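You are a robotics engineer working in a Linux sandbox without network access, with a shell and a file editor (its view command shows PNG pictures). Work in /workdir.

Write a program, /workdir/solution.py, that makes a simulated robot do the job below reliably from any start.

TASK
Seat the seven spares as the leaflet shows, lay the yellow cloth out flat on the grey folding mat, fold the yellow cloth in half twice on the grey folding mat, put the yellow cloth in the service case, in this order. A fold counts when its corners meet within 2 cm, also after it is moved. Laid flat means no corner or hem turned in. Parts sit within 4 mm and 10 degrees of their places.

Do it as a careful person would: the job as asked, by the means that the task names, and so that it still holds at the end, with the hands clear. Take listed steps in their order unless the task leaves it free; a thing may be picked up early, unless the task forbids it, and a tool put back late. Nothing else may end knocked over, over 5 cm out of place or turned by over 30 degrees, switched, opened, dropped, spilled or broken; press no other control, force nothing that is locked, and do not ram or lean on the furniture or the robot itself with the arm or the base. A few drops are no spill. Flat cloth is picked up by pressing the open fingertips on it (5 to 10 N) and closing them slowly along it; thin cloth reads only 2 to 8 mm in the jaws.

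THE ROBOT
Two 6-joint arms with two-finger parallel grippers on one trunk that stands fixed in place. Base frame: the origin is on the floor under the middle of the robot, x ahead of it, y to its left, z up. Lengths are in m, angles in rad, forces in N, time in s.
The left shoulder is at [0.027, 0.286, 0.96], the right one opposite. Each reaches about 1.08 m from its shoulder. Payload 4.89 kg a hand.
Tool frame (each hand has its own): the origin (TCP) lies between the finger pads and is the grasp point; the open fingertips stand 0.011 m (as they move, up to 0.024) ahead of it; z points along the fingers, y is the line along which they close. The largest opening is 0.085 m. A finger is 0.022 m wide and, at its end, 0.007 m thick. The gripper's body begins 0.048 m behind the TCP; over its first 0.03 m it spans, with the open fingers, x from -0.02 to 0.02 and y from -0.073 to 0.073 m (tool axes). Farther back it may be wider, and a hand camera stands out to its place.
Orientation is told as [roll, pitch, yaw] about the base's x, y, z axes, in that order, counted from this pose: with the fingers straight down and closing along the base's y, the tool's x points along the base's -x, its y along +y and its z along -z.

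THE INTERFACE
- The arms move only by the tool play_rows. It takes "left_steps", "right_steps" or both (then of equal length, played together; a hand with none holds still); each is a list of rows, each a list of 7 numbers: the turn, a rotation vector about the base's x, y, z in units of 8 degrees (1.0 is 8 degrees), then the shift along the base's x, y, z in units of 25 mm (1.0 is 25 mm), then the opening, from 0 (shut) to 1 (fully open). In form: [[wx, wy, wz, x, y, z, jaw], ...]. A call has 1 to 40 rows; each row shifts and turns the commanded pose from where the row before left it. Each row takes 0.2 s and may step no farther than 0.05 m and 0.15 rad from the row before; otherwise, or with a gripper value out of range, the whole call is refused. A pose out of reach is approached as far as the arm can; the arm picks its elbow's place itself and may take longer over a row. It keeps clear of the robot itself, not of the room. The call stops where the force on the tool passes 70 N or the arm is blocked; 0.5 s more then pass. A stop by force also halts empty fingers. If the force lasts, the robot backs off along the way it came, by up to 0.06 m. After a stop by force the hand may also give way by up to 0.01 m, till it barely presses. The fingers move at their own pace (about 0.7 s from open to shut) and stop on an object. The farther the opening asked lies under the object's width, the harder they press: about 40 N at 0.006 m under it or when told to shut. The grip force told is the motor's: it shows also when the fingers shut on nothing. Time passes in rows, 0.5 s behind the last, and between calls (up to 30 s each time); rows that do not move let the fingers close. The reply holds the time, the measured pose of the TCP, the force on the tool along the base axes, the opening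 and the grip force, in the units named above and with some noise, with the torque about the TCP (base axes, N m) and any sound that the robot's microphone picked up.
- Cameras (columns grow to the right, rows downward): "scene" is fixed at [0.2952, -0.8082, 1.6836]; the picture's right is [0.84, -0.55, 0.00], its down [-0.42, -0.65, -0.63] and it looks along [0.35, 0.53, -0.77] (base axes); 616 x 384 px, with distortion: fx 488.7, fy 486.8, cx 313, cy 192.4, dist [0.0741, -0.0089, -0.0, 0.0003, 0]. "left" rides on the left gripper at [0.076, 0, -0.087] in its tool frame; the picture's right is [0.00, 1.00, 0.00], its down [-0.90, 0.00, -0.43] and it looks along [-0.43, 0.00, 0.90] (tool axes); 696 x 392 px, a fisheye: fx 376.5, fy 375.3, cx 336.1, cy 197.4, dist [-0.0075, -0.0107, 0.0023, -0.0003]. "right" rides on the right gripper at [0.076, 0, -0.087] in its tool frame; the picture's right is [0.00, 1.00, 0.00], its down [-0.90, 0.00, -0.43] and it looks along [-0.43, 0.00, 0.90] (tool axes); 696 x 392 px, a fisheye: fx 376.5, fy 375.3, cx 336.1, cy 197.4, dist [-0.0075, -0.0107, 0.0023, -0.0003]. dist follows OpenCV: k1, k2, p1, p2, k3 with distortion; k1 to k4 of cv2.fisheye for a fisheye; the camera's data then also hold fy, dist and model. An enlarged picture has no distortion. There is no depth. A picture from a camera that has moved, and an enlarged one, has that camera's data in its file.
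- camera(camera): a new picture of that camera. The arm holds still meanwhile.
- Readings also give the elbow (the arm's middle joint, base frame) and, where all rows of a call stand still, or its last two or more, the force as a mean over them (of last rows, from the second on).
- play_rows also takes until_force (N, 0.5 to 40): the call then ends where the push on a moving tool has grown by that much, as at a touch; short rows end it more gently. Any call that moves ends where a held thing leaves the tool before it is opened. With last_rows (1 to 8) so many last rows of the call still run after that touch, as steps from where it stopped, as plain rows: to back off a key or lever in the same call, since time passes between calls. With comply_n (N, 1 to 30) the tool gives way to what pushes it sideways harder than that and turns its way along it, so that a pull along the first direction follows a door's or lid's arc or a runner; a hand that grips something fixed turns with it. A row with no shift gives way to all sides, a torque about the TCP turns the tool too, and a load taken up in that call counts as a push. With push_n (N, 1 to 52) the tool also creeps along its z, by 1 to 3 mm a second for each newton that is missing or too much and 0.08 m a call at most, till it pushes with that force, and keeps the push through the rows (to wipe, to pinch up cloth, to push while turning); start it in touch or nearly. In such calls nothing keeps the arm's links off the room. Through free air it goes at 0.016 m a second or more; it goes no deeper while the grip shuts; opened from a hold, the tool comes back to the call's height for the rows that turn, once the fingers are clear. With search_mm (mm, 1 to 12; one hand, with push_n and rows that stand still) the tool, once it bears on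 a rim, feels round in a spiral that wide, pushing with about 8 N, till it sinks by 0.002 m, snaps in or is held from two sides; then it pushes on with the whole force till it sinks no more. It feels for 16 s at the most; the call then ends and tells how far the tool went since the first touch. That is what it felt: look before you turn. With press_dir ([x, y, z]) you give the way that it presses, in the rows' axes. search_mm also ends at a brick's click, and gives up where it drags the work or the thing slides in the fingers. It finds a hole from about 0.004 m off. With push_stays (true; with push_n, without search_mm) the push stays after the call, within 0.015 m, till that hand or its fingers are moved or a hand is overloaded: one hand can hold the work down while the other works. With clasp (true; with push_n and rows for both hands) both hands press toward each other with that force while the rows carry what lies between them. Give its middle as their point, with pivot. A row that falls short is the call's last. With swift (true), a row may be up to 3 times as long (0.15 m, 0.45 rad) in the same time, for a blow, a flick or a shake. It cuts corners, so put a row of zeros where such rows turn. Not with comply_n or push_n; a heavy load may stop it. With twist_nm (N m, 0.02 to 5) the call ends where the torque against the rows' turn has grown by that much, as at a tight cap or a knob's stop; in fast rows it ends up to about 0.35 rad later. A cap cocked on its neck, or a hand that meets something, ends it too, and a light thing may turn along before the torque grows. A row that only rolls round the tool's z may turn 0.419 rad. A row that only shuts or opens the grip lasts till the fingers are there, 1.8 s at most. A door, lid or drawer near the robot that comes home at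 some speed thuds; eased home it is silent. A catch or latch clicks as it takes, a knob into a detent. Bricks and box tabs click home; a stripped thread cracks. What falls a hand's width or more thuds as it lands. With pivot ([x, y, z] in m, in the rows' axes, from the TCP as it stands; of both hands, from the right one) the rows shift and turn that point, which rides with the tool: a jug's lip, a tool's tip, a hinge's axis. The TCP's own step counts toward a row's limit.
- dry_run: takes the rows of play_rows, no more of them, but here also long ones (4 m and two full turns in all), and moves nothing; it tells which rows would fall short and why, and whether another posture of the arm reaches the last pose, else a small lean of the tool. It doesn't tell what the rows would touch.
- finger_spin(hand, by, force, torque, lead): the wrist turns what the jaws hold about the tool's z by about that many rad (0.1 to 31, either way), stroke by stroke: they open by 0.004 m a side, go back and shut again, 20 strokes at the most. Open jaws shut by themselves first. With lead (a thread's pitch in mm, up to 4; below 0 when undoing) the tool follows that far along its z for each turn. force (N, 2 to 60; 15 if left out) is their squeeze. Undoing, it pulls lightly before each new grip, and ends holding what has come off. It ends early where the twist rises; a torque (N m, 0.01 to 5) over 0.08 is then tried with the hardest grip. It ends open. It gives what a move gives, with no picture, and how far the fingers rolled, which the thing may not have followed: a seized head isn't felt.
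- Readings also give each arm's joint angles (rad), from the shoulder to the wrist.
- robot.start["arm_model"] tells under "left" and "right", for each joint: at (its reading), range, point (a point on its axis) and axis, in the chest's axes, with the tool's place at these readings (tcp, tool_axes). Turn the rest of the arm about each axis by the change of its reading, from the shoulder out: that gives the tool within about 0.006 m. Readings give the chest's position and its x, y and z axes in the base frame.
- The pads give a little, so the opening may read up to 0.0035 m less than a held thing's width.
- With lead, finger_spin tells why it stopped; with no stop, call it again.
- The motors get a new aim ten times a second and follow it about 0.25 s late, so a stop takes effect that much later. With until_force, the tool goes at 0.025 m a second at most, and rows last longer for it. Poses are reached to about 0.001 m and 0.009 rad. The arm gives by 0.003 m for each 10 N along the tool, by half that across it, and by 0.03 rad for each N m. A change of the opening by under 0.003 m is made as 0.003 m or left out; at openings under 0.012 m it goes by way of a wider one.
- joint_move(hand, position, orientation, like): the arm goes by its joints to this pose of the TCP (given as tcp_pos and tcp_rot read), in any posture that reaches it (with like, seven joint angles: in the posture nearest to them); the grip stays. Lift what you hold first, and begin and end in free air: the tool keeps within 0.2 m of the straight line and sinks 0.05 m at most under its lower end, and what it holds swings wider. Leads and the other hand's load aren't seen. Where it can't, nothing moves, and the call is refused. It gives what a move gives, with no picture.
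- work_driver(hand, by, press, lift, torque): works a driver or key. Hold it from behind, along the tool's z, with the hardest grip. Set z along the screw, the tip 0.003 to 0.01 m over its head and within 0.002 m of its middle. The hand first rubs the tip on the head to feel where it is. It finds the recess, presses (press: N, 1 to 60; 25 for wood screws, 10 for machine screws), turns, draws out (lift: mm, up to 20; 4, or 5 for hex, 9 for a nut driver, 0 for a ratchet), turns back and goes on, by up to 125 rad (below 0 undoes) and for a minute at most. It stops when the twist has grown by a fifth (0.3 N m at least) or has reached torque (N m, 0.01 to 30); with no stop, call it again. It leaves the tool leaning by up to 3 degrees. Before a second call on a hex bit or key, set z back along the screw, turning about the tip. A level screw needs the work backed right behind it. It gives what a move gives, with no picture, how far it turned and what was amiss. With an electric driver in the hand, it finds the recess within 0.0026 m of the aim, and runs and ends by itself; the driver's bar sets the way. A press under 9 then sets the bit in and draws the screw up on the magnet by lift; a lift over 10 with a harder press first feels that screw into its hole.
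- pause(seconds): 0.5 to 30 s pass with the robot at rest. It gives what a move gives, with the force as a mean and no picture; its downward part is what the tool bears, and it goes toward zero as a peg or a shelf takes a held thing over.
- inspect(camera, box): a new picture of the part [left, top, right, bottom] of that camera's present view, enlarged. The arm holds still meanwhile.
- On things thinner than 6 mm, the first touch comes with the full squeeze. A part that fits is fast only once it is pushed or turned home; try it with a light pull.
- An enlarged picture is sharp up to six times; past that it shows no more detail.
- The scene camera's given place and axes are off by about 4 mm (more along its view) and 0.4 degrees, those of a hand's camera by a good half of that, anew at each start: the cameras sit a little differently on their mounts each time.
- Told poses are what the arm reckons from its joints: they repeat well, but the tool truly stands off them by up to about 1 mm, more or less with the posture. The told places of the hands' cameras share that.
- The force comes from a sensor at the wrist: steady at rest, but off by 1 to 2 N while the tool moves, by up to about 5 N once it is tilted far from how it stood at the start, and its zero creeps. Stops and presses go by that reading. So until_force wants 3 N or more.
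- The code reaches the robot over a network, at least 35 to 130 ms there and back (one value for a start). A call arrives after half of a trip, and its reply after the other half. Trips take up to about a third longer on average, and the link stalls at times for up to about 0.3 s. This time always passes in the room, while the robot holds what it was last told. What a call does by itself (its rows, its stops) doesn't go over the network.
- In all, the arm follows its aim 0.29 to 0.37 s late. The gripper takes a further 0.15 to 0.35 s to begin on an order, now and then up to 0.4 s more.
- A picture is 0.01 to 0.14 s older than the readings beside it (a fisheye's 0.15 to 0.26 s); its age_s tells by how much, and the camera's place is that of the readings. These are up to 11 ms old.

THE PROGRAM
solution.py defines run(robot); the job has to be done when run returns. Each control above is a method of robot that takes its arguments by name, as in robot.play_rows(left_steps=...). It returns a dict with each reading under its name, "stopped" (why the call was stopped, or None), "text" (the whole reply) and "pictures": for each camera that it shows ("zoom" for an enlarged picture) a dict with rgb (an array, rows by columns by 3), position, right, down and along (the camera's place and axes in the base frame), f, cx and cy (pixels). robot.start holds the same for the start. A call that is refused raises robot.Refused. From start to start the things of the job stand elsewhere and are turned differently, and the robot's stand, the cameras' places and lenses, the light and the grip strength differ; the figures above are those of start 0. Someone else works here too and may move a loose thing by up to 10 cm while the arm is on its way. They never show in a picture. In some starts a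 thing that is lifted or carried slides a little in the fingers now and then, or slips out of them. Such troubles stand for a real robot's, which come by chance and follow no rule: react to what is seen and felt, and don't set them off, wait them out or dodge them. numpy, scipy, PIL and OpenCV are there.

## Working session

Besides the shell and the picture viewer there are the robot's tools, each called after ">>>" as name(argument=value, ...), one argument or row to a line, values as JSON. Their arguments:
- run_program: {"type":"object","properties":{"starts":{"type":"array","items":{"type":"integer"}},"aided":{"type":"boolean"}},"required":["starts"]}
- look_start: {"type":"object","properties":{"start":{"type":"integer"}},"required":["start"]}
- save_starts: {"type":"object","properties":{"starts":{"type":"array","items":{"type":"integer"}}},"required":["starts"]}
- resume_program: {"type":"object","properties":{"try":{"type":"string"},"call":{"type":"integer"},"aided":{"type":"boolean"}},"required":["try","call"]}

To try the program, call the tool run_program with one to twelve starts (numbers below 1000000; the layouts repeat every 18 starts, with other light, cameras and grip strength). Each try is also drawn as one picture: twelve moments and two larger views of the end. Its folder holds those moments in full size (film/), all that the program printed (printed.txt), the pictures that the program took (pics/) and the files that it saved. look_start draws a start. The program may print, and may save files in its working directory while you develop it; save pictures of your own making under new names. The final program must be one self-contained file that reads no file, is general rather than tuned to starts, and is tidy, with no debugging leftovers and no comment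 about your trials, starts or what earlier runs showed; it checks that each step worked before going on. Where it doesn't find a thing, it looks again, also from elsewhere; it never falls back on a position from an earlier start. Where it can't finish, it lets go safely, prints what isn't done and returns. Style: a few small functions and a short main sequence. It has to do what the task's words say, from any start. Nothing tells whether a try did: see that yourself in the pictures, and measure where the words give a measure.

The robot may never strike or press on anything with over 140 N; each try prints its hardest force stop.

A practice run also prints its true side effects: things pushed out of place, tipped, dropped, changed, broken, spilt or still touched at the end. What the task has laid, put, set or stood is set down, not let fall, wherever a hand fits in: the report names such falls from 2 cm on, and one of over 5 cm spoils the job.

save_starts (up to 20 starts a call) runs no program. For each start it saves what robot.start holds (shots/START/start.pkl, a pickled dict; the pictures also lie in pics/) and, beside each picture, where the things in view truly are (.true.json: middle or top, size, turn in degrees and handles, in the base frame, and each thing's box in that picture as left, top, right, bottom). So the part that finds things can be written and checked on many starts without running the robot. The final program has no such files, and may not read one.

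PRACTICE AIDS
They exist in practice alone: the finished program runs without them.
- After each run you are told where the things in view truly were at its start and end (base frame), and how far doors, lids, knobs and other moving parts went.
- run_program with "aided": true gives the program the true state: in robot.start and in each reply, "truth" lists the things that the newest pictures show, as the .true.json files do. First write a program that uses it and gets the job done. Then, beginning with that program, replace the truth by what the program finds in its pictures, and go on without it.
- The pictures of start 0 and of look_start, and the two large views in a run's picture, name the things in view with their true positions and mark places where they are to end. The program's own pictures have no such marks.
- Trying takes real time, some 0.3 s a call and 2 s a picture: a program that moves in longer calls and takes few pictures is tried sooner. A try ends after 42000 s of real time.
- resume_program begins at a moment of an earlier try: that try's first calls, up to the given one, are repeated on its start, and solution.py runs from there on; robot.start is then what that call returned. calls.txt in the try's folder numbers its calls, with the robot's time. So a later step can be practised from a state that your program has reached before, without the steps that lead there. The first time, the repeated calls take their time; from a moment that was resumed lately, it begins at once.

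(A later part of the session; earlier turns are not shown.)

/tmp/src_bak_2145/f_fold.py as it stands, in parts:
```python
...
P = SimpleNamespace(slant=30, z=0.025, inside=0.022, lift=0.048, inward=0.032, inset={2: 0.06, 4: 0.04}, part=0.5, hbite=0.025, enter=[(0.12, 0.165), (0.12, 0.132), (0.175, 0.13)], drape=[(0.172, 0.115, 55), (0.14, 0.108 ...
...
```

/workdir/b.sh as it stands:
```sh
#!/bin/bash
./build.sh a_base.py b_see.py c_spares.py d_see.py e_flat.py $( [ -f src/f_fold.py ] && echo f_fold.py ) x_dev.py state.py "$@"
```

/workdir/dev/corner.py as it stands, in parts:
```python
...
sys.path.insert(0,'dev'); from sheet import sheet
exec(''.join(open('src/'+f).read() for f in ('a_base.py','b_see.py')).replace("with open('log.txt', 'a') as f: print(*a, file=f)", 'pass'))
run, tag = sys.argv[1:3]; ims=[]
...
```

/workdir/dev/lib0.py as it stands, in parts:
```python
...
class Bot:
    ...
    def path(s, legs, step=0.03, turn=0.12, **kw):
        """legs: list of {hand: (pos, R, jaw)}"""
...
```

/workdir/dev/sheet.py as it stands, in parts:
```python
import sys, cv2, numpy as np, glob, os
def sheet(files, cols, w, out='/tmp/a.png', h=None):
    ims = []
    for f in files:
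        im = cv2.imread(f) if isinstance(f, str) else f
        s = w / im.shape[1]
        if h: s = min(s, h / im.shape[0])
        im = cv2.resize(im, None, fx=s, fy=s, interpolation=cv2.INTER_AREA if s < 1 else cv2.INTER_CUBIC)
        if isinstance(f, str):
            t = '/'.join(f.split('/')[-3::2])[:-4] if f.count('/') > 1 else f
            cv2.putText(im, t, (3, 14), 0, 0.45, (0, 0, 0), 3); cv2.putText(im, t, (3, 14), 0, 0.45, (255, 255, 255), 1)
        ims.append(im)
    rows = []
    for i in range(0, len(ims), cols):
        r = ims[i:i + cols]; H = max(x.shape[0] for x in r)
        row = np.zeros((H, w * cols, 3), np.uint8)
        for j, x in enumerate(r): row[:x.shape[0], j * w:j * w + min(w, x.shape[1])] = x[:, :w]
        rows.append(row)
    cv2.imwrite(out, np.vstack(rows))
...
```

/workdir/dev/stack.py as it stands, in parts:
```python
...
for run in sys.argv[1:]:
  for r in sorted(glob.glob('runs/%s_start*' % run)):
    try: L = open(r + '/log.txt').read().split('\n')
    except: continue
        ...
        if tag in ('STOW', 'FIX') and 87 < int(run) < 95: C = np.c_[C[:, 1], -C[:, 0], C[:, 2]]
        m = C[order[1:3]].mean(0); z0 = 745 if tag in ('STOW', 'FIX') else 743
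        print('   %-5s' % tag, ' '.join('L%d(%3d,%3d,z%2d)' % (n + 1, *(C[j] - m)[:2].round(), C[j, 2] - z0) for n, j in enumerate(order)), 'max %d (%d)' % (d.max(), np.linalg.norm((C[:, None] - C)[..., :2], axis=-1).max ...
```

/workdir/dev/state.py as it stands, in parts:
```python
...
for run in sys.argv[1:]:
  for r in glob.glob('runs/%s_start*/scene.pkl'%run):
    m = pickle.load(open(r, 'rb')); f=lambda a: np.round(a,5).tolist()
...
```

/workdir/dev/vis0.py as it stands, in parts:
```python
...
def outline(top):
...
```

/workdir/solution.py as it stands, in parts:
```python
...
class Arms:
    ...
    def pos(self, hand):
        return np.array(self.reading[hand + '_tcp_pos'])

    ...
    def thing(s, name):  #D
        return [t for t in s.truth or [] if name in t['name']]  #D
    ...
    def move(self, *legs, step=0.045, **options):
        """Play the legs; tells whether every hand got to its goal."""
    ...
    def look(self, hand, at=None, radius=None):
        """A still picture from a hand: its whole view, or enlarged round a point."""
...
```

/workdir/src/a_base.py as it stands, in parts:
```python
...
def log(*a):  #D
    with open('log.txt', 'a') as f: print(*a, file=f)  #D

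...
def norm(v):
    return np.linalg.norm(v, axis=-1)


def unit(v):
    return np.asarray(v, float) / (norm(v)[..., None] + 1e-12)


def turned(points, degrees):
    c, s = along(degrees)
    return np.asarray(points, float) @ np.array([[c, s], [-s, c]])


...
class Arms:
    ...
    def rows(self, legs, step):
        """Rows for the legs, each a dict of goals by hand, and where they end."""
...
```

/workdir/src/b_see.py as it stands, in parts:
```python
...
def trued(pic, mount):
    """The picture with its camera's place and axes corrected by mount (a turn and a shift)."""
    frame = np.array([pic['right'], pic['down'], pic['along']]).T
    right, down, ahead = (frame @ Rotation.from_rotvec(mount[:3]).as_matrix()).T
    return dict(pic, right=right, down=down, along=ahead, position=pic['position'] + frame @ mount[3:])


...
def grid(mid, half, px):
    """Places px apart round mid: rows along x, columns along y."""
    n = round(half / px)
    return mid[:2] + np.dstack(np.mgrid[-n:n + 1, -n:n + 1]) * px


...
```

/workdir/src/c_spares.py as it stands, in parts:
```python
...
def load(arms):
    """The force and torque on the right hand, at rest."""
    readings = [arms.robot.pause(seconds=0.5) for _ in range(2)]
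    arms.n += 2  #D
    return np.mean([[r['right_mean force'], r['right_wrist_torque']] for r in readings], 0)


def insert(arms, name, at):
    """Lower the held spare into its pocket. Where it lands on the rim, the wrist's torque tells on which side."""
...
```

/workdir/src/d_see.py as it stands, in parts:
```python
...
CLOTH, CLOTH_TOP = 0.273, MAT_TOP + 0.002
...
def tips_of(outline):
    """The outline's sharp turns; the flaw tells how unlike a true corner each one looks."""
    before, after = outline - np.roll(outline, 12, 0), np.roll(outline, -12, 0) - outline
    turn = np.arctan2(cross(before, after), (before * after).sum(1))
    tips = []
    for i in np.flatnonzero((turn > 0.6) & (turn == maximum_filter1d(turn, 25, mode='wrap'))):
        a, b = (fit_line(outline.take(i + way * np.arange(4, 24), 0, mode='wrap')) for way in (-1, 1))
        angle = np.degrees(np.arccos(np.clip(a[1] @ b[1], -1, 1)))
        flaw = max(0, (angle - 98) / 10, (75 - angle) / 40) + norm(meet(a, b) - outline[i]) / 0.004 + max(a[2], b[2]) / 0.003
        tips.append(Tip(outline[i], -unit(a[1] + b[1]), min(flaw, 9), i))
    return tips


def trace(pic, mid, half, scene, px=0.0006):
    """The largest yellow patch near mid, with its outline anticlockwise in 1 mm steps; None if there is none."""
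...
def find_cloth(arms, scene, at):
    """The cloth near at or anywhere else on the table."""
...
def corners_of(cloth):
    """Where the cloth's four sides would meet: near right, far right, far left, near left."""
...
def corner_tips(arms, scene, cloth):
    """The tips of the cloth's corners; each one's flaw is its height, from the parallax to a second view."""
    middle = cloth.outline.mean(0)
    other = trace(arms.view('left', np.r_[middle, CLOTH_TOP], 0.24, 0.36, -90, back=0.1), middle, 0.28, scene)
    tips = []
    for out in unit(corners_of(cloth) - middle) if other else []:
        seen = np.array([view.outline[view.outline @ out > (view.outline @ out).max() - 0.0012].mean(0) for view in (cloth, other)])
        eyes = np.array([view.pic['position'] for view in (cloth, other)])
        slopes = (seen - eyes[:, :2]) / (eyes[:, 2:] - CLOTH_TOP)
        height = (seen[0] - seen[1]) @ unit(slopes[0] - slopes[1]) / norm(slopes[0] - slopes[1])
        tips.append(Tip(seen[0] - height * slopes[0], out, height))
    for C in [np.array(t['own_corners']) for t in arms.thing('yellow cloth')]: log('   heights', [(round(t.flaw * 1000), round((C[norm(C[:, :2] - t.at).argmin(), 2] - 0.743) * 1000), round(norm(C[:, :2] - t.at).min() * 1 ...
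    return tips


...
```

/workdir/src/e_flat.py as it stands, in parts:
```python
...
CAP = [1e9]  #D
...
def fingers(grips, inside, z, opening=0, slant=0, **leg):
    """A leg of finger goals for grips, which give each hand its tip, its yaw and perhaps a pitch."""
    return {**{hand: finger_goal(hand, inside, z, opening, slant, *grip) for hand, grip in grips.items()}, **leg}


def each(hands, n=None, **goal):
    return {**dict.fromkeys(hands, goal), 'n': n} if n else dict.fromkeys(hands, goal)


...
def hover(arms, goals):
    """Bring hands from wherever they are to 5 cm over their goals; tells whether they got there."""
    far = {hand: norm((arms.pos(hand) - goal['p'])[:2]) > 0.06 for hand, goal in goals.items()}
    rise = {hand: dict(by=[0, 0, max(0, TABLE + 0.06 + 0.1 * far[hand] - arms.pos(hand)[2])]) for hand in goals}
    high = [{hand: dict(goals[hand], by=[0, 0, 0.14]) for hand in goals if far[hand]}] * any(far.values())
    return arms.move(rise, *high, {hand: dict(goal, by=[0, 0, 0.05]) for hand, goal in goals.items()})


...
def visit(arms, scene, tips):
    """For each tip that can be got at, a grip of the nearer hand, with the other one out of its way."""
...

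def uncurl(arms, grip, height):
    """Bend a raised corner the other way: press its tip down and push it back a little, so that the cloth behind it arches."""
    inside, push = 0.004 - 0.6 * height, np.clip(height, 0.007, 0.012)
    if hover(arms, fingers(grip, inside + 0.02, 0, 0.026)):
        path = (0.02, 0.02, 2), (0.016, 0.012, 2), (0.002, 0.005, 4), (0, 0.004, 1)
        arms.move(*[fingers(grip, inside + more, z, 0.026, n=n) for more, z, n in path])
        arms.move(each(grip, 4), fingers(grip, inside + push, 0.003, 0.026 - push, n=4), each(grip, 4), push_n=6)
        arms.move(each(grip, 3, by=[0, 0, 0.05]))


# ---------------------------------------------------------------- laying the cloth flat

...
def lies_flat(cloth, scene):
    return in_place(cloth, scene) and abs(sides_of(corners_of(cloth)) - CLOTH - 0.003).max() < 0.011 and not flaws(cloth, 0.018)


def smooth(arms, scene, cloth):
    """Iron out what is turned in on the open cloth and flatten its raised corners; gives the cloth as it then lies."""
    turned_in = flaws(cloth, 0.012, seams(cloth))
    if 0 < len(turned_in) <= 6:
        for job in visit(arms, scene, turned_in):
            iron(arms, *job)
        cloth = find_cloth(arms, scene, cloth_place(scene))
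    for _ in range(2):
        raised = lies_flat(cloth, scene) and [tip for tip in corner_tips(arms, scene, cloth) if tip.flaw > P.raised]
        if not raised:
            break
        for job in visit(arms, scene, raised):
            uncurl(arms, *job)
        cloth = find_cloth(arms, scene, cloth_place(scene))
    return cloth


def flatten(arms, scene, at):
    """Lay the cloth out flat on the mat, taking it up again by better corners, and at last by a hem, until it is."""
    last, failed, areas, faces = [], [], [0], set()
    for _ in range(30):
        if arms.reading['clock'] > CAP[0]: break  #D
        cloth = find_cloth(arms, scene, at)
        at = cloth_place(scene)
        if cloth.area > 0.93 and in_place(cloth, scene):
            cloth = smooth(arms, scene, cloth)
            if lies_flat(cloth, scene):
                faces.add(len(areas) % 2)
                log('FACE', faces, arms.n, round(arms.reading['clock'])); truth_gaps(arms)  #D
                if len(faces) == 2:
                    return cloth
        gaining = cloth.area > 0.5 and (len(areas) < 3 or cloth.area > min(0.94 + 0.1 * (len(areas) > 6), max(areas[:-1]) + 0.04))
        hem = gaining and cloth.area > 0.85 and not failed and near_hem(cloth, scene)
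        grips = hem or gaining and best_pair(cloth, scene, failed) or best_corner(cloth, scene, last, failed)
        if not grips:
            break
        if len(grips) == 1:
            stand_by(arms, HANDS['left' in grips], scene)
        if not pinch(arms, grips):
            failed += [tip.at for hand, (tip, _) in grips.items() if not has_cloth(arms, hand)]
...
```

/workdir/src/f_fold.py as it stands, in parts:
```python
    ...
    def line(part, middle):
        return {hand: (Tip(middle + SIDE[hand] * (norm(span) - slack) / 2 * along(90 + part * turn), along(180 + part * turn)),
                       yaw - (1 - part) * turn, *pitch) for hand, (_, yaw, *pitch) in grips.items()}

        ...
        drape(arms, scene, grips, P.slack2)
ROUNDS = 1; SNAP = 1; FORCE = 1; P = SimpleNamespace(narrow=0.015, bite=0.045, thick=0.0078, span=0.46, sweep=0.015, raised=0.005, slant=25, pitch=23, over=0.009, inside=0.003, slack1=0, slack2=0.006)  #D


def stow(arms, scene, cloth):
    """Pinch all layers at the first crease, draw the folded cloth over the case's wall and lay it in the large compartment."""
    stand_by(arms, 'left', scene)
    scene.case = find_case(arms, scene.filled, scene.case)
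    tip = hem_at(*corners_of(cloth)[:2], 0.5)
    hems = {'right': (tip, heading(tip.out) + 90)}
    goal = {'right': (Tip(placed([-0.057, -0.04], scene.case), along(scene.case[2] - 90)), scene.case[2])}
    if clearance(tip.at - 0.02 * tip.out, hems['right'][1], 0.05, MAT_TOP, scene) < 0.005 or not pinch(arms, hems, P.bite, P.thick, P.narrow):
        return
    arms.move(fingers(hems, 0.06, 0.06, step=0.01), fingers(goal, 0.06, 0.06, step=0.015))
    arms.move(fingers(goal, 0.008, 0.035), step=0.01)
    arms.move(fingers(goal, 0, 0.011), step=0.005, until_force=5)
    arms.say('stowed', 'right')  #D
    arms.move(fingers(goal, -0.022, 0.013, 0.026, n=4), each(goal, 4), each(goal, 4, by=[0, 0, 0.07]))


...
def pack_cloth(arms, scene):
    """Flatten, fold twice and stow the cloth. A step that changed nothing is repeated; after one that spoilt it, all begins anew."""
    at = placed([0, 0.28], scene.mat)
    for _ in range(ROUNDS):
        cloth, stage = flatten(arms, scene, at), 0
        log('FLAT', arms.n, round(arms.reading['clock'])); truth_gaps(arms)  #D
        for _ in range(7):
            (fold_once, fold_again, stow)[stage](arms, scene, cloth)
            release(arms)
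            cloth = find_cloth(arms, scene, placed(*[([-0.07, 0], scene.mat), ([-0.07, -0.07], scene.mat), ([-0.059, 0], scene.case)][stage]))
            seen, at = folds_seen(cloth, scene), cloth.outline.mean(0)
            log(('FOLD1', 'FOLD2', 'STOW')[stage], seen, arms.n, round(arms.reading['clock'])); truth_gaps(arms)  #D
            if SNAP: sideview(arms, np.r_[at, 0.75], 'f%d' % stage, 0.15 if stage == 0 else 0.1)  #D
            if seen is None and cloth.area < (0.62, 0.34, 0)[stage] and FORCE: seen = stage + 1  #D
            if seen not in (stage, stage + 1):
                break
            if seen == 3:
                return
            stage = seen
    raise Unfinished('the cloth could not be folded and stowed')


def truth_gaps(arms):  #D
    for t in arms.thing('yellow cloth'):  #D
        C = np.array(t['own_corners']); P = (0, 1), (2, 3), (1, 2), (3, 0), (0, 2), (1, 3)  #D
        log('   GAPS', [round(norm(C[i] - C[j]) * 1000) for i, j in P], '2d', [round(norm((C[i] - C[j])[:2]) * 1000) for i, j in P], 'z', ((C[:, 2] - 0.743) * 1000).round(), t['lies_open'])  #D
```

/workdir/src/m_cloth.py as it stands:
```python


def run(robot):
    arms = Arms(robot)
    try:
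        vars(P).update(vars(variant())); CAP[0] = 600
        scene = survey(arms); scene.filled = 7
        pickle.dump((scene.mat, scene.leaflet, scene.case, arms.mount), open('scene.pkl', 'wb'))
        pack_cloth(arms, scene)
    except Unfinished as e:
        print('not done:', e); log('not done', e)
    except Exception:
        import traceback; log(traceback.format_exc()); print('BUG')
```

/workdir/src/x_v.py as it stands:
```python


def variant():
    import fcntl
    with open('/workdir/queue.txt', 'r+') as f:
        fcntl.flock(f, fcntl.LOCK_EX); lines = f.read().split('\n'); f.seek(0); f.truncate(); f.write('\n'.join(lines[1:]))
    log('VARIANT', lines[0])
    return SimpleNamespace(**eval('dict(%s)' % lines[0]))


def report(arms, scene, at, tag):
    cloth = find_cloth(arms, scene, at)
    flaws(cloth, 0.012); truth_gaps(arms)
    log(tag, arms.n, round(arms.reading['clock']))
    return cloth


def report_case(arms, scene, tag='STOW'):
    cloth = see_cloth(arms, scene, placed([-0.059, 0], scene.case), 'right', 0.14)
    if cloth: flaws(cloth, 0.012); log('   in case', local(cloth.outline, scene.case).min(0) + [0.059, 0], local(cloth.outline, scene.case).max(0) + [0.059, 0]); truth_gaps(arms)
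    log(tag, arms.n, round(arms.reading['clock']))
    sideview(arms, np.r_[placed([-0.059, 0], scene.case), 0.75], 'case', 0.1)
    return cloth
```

```bash
cd /workdir; cat > dev/env.py <<'EOF'
import sys, glob, pickle, json, re, cv2, numpy as np
sys.path.insert(0,'dev'); from sheet import sheet
_src=''.join(open('src/'+f).read() for f in ('a_base.py','b_see.py','c_spares.py','d_see.py')).replace("with open('log.txt', 'a') as f: print(*a, file=f)", 'pass')
exec(_src)
def scene_of(r):
    m=pickle.load(open(r+'/scene.pkl','rb')); return SimpleNamespace(mat=m[0],leaflet=m[1],case=m[2],loose=[],filled=7), m[3]
def pic_of(r,n,mount):
    j=json.load(open(r+'/pics/%03d_zoom.json'%n)); p={k:np.array(v) if isinstance(v,list) else v for k,v in j.items()}
    p['rgb']=cv2.imread(r+'/pics/%03d_zoom.png'%n)[...,::-1]; return trued(p,mount)
def zooms(r): return sorted(int(x.split('/')[-1][:3]) for x in glob.glob(r+'/pics/*_zoom.json'))
EOF
cat > dev/rim.py <<'EOF'
exec(open('dev/env.py').read())
import matplotlib; matplotlib.use('Agg'); import matplotlib.pyplot as plt
runs=sorted(glob.glob('runs/%s_start*'%sys.argv[1])); fig,ax=plt.subplots(len(runs),1,figsize=(16,1.5*len(runs)))
for r,a in zip(runs,ax):
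    L=open(r+'/log.txt').read().split('\n'); F=[l for l in L if l.startswith('FLAT')]
    if not F: continue
    scene,mount=scene_of(r); n=int(F[0].split()[1]); Z=[z for z in zooms(r) if z<=n]
    pics=[pic_of(r,z,mount['left']) for z in Z[-6:]]
    A=[p for p in pics if abs(p['right'][1])>0.8 and p['position'][2]>1.1][-1]; B=[p for p in pics if abs(p['right'][0])>0.8 and p['position'][2]>1.1][-1]
    ca,cb=(trace(p,scene.mat[:2],0.28,scene) for p in (A,B))
    C=corners_of(ca); off=0
    for k in range(4):
        p,q=C[k],C[(k+1)%4]; u=unit(q-p); out=turned(u,-90); s=np.arange(0.002,norm(q-p)-0.002,0.002); prof=[]
        for c in ca,cb:
            d=(c.outline-p)@out; t=(c.outline-p)@u
            prof.append([d[(abs(t-x)<0.001)&(d>-0.03)].max(initial=-0.03) for x in s])
        pts=p+s[:,None]*u; sl=[((pts-c.pic['position'][:2])/(c.pic['position'][2]-CLOTH_TOP))@out for c in (ca,cb)]
        h=(np.array(prof[0])-prof[1])/(sl[0]-sl[1]); a.plot(off+s*1000,h*1000); a.plot(off+s*1000,(prof[0]-h*sl[0])*1000,'k:',lw=0.7); off+=290
    a.set_ylim(-6,16); a.set_xlim(0,1160); a.grid(); a.set_ylabel(r[-2:])
ax[0].set_title('nr -> fr | fr -> fl | fl -> nl | nl -> nr'); plt.tight_layout(); plt.savefig('/tmp/a.png',dpi=100)
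EOF
python3 dev/rim.py 087
```

```text
Traceback (most recent call last):
  File "/workdir/dev/rim.py", line 2, in <module>
    import matplotlib; matplotlib.use('Agg'); import matplotlib.pyplot as plt
    ^^^^^^^^^^^^^^^^^
ModuleNotFoundError: No module named 'matplotlib'
```

```bash
cd /workdir; cat > dev/rim.py <<'EOF'
exec(open('dev/env.py').read())
runs=sorted(glob.glob('runs/%s_start*'%sys.argv[1])); rows=[]
for r in runs:
    L=open(r+'/log.txt').read().split('\n'); F=[l for l in L if l.startswith('FLAT')]
    if not F: continue
    scene,mount=scene_of(r); n=int(F[0].split()[1]); Z=[z for z in zooms(r) if z<=n]
    pics=[pic_of(r,z,mount['left']) for z in Z[-6:]]
    A=[p for p in pics if abs(p['right'][1])>0.8 and p['position'][2]>1.1][-1]; B=[p for p in pics if abs(p['right'][0])>0.8 and p['position'][2]>1.1][-1]
    ca,cb=(trace(p,scene.mat[:2],0.28,scene) for p in (A,B))
    C=corners_of(ca); off=0; im=np.full((130,1760,3),255,np.uint8)
    for z in 0,5,10,15: cv2.line(im,(0,100-6*z),(1760,100-6*z),(200,200,200))
    for k in range(4):
        p,q=C[k],C[(k+1)%4]; u=unit(q-p); out=turned(u,-90); s=np.arange(0.002,norm(q-p)-0.002,0.002); prof=[]
        for c in ca,cb:
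            d=(c.outline-p)@out; t=(c.outline-p)@u
            prof.append([d[(abs(t-x)<0.001)&(d>-0.03)].max(initial=-0.03) for x in s])
        pts=p+s[:,None]*u; sl=[((pts-c.pic['position'][:2])/(c.pic['position'][2]-CLOTH_TOP))@out for c in (ca,cb)]
        h=(np.array(prof[0])-prof[1])/(sl[0]-sl[1])
        for y,col in (h,(0,0,255)),(prof[0]-h*sl[0],(255,100,0)): cv2.polylines(im,[np.int32(np.c_[(off+s*1000)*1.5,100-6000*y])],False,col,1,cv2.LINE_AA)
        cv2.putText(im,r[-2:]+' '+'nr fr fl nl'.split()[k],(int(off*1.5),14),0,0.5,(0,0,0)); off+=290
    rows.append(im)
print(A['position']-B['position']); cv2.imwrite('/tmp/a.png',np.vstack(rows))
EOF
python3 dev/rim.py 087
```

```text
Traceback (most recent call last):
  File "/workdir/dev/rim.py", line 8, in <module>
    A=[p for p in pics if abs(p['right'][1])>0.8 and p['position'][2]>1.1][-1]; B=[p for p in pics if abs(p['right'][0])>0.8 and p['position'][2]>1.1][-1]
                                                                                  ~~~~~~~~~~~~~~~~~~~~~~~~~~~~~~~~~~~~~~~~~~~~~~~~~~~~~~~~~~~~~~~~~~~~^^^^
IndexError: list index out of range
```

View /tmp/a.png

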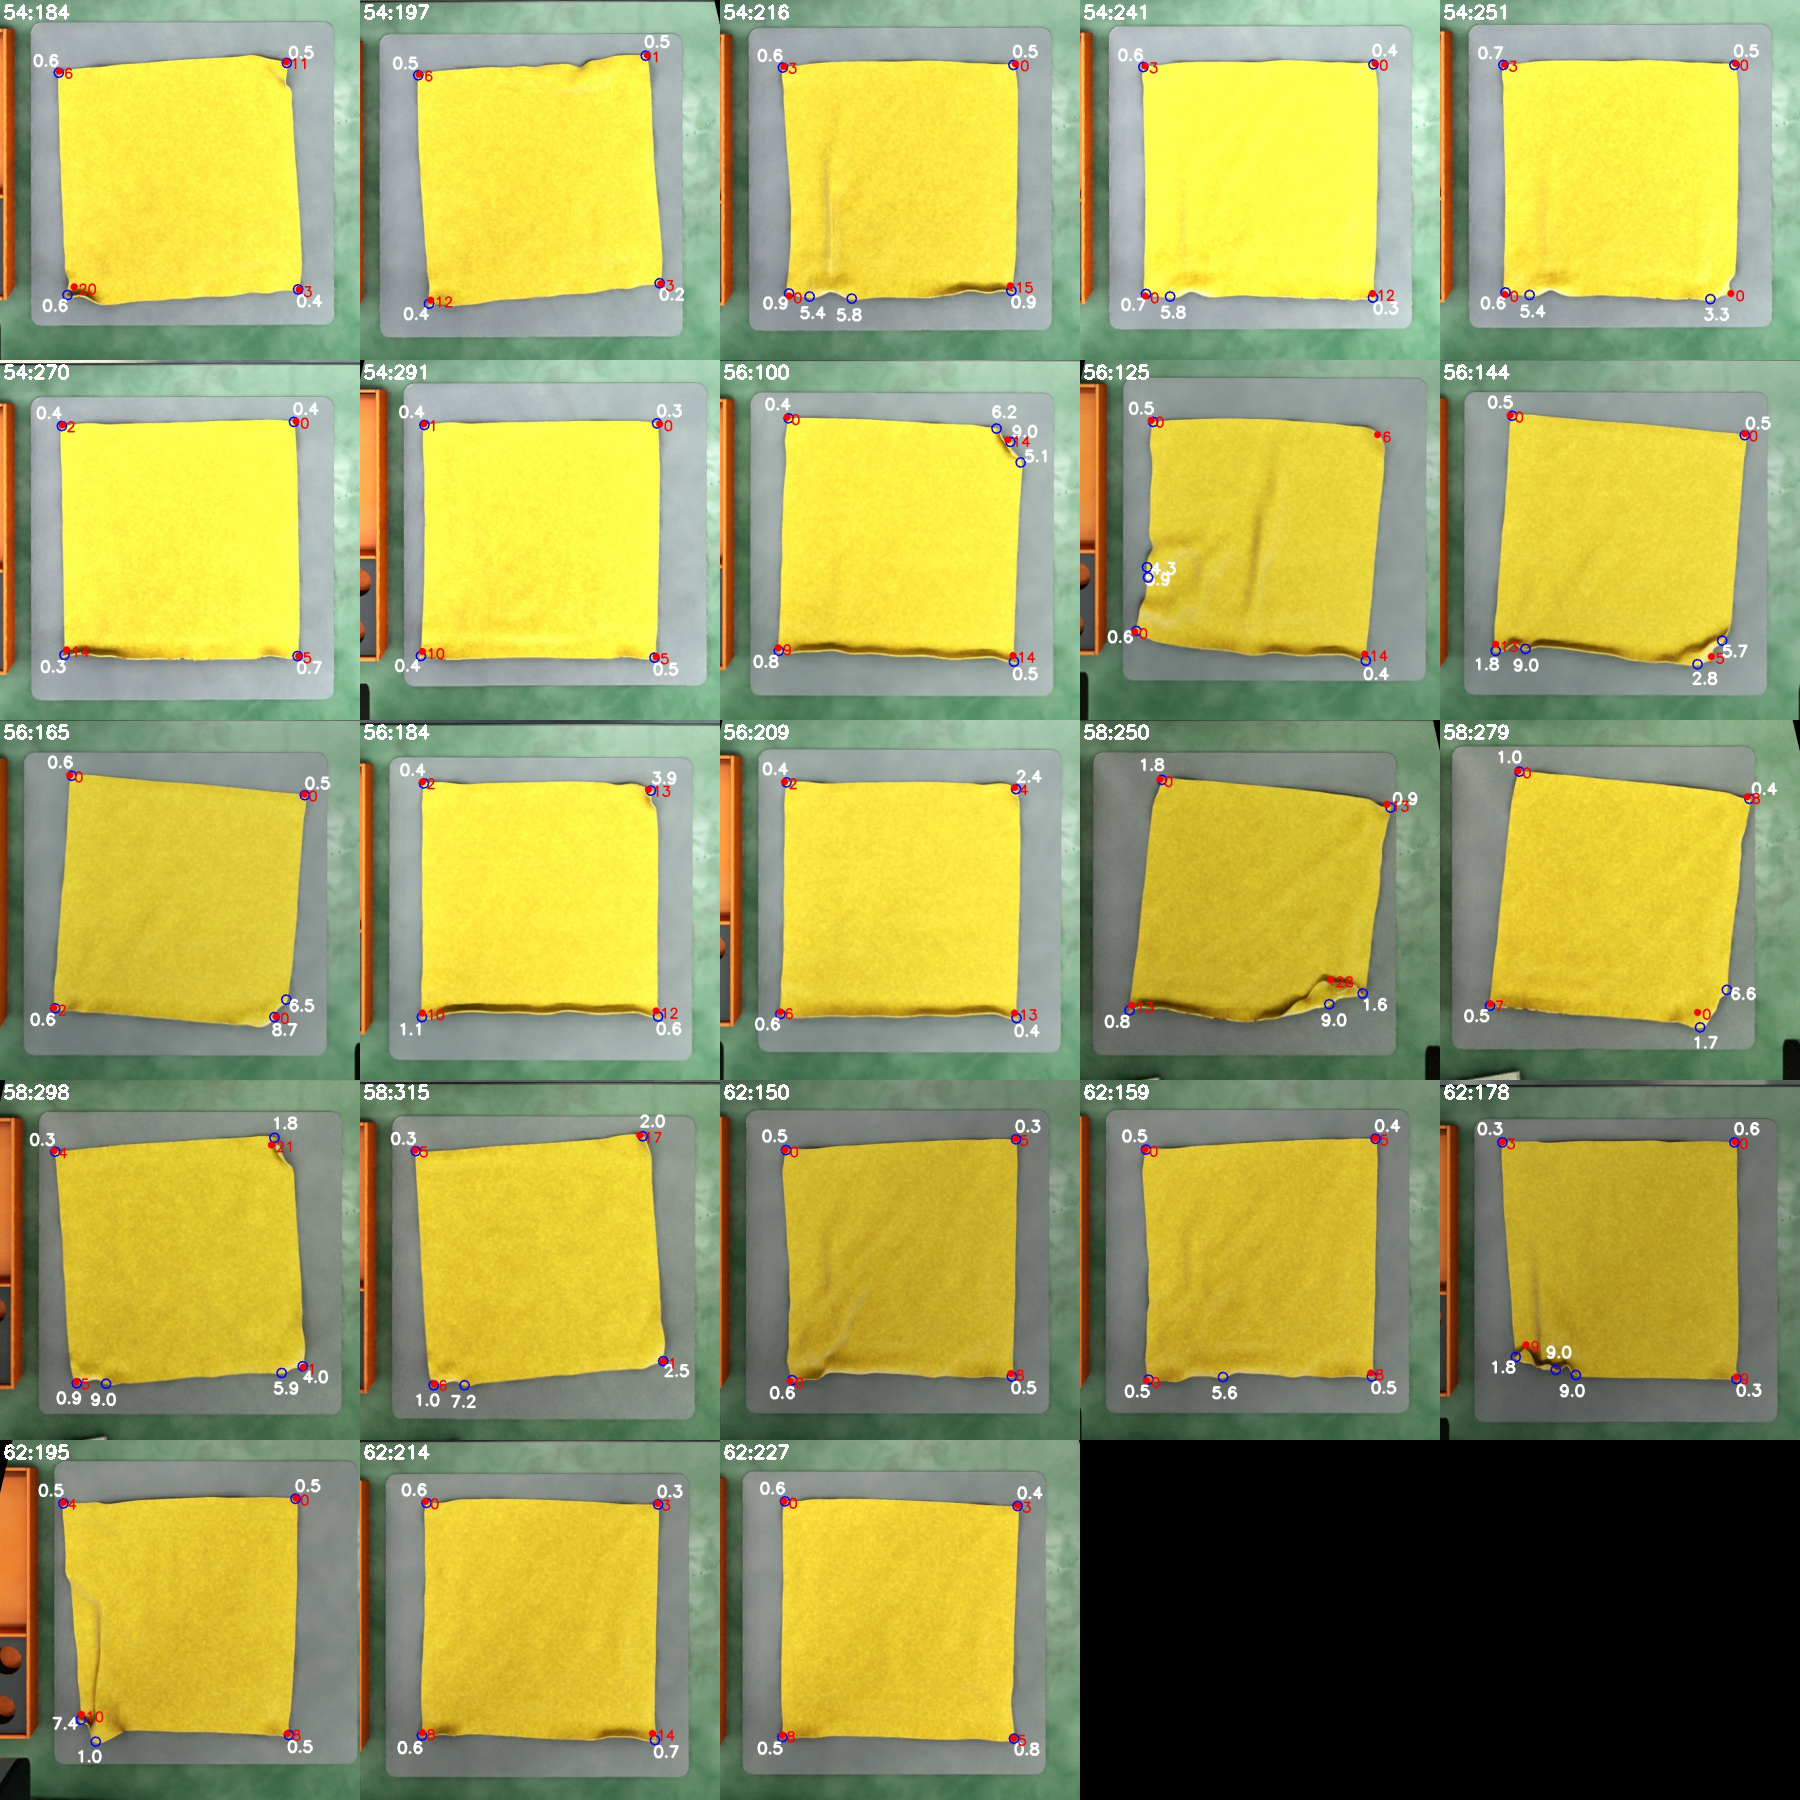

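```bash
cd /workdir; python3 - <<'EOF'
s=open('src/e_flat.py').read()
s=s.replace('''    last, failed, areas, faces = [], [], [0], set()
''','''    last, failed, areas = [], [], [0]
''').replace('''                faces.add(len(areas) % 2)
                log('FACE', faces, arms.n, round(arms.reading['clock'])); truth_gaps(arms)  #D
                if len(faces) == 2:
                    return cloth
''','''                return cloth
''')
a=s.index('def uncurl('); b=s.index('# ---------------------------------------------------------------- laying')
s=s[:a]+'''def uncurl(arms, grip, height, pile=0):
    """Bend a raised corner the other way: press its tip down and push it back a little, so that the cloth behind it arches.
    The inner finger stands higher by the pile of further layers under it."""
    def at(more, z, opening=0.026, **leg):
        return fingers(grip, inside + more, z + pile / 2, opening, np.degrees(pile / (opening + 0.007)), **leg)

    inside, push = 0.004 - 0.6 * height, np.clip(height, 0.007, 0.012)
    if hover(arms, at(0.02, 0)):
        arms.move(at(0.02, 0.02, n=2), at(0.016, 0.012, n=2), at(0.002, 0.005, n=4), at(0, 0.004, n=1))
        arms.move(each(grip, 4), at(push, 0.003, 0.026 - push, n=4), each(grip, 4), push_n=6)
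        arms.move(each(grip, 3, by=[0, 0, 0.05]))


def press_ear(arms, grip):
    """Flatten a corner that curls downward: press on its arch, coming down inward so that the tip is not tucked under."""
    if hover(arms, fingers(grip, 0.008, 0.004)):
        arms.move(fingers(grip, 0.008, 0.016, n=2), fingers(grip, 0.017, 0.003, n=5))
        arms.move(each(grip, 6), push_n=7)
        arms.move(each(grip, 3, by=[0, 0, 0.05]))


'''+s[b:]
s=s.replace('''    for _ in range(2):
        raised = lies_flat(cloth, scene) and [tip for tip in corner_tips(arms, scene, cloth) if tip.flaw > P.raised]
        if not raised:
            break
        for job in visit(arms, scene, raised):
            uncurl(arms, *job)
        cloth''','''    for again in False, True:
        tips = lies_flat(cloth, scene) and corner_tips(arms, scene, cloth) or []
        tips = [tip for k, tip in enumerate(tips) if tip.flaw > P.raised or tip.flaw < 0.001 and not again and P.press]
        if not tips:
            break
        for grip, height in visit(arms, scene, tips):
            uncurl(arms, grip, height) if height > P.raised else press_ear(arms, grip)
        cloth''')
open('src/e_flat.py','w').write(s)
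s=open('src/d_see.py').read()
s=s.replace('''    tips = []
    for out in unit(corners_of(cloth) - middle)''','''    tips = []
    if other: pickle.dump((cloth.pic, other.pic, arms.thing('yellow cloth')), open('st_%03d.pkl' % arms.n, 'wb'))  #D
    for out in unit(corners_of(cloth) - middle)''')
open('src/d_see.py','w').write(s)
s=open('src/f_fold.py').read()
s=s.replace("P = SimpleNamespace(","P = SimpleNamespace(press=1, redo=0, tall=0.008, ")
s=s.replace('''def stow(''','''def settle(arms, scene, cloth):
    """Uncurl the free corners of the folded cloth if they stand up; gives the cloth as it then lies."""
    for _ in range(2):
        for grip, height in visit(arms, scene, [tip for tip in corner_tips(arms, scene, cloth)[2:3] if tip.flaw > P.tall]):
            uncurl(arms, grip, height - 0.003, 0.004)
            cloth = find_cloth(arms, scene, cloth.outline.mean(0))
            log('FIX', arms.n, round(arms.reading['clock'])); truth_gaps(arms); close_up(arms, cloth, [2], 'fix')  #D
            break
        else:
            break
    return cloth


def stow(''')
s=s.replace('''            if seen is None and cloth.area < (0.62''','''            close_up(arms, cloth, [1, 2] if stage == 0 else [2], 'c%d' % stage)  #D
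            if seen is None and cloth.area < (0.62''')
s=s.replace('''            if seen not in (stage, stage + 1):''','''            if seen == 2 and stage == 1: cloth = settle(arms, scene, cloth)  #D
            if seen == P.redo > 0: P.redo = 0; CAP[0] = 900; break  #D
            if seen not in (stage, stage + 1):''')
s=s.replace("    for _ in range(ROUNDS):","    for _ in range(ROUNDS + (P.redo > 0)):")
s+='''

def close_up(arms, cloth, ks, tag):  #D
    h = 'left' if arms.pos('left')[2] > arms.pos('right')[2] else 'right'  #D
    for k in ks:  #D
        at = corners_of(cloth)[k]; pic = arms.look(h, np.r_[at, 0.748], 0.05)  #D
        pickle.dump((pic, at, corners_of(cloth), arms.thing('yellow cloth')), open('cu_%03d_%s_%d.pkl' % (arms.n, tag, k), 'wb'))  #D
'''
open('src/f_fold.py','w').write(s)
s=open('dev/stack.py').read()
s=s.replace("z0 = 745 if tag in ('STOW', 'FIX') else 743","z0 = 745 if tag == 'STOW' else 743")
open('dev/stack.py','w').write(s)
EOF
./b.sh x_v.py m_cloth.py; python3 - <<'EOF'
v=['narrow=0.005','narrow=0.015','redo=2','narrow=0.005','narrow=0.005','redo=1','narrow=0.005','narrow=0.015','redo=2','narrow=0.005','narrow=0.005','narrow=0.015']
open('/workdir/queue.txt','w').write('\n'.join(v)+'\n')
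EOF
python3 -m pyflakes solution.py 2>/dev/null | head
```

```text
1611 solution.py
```

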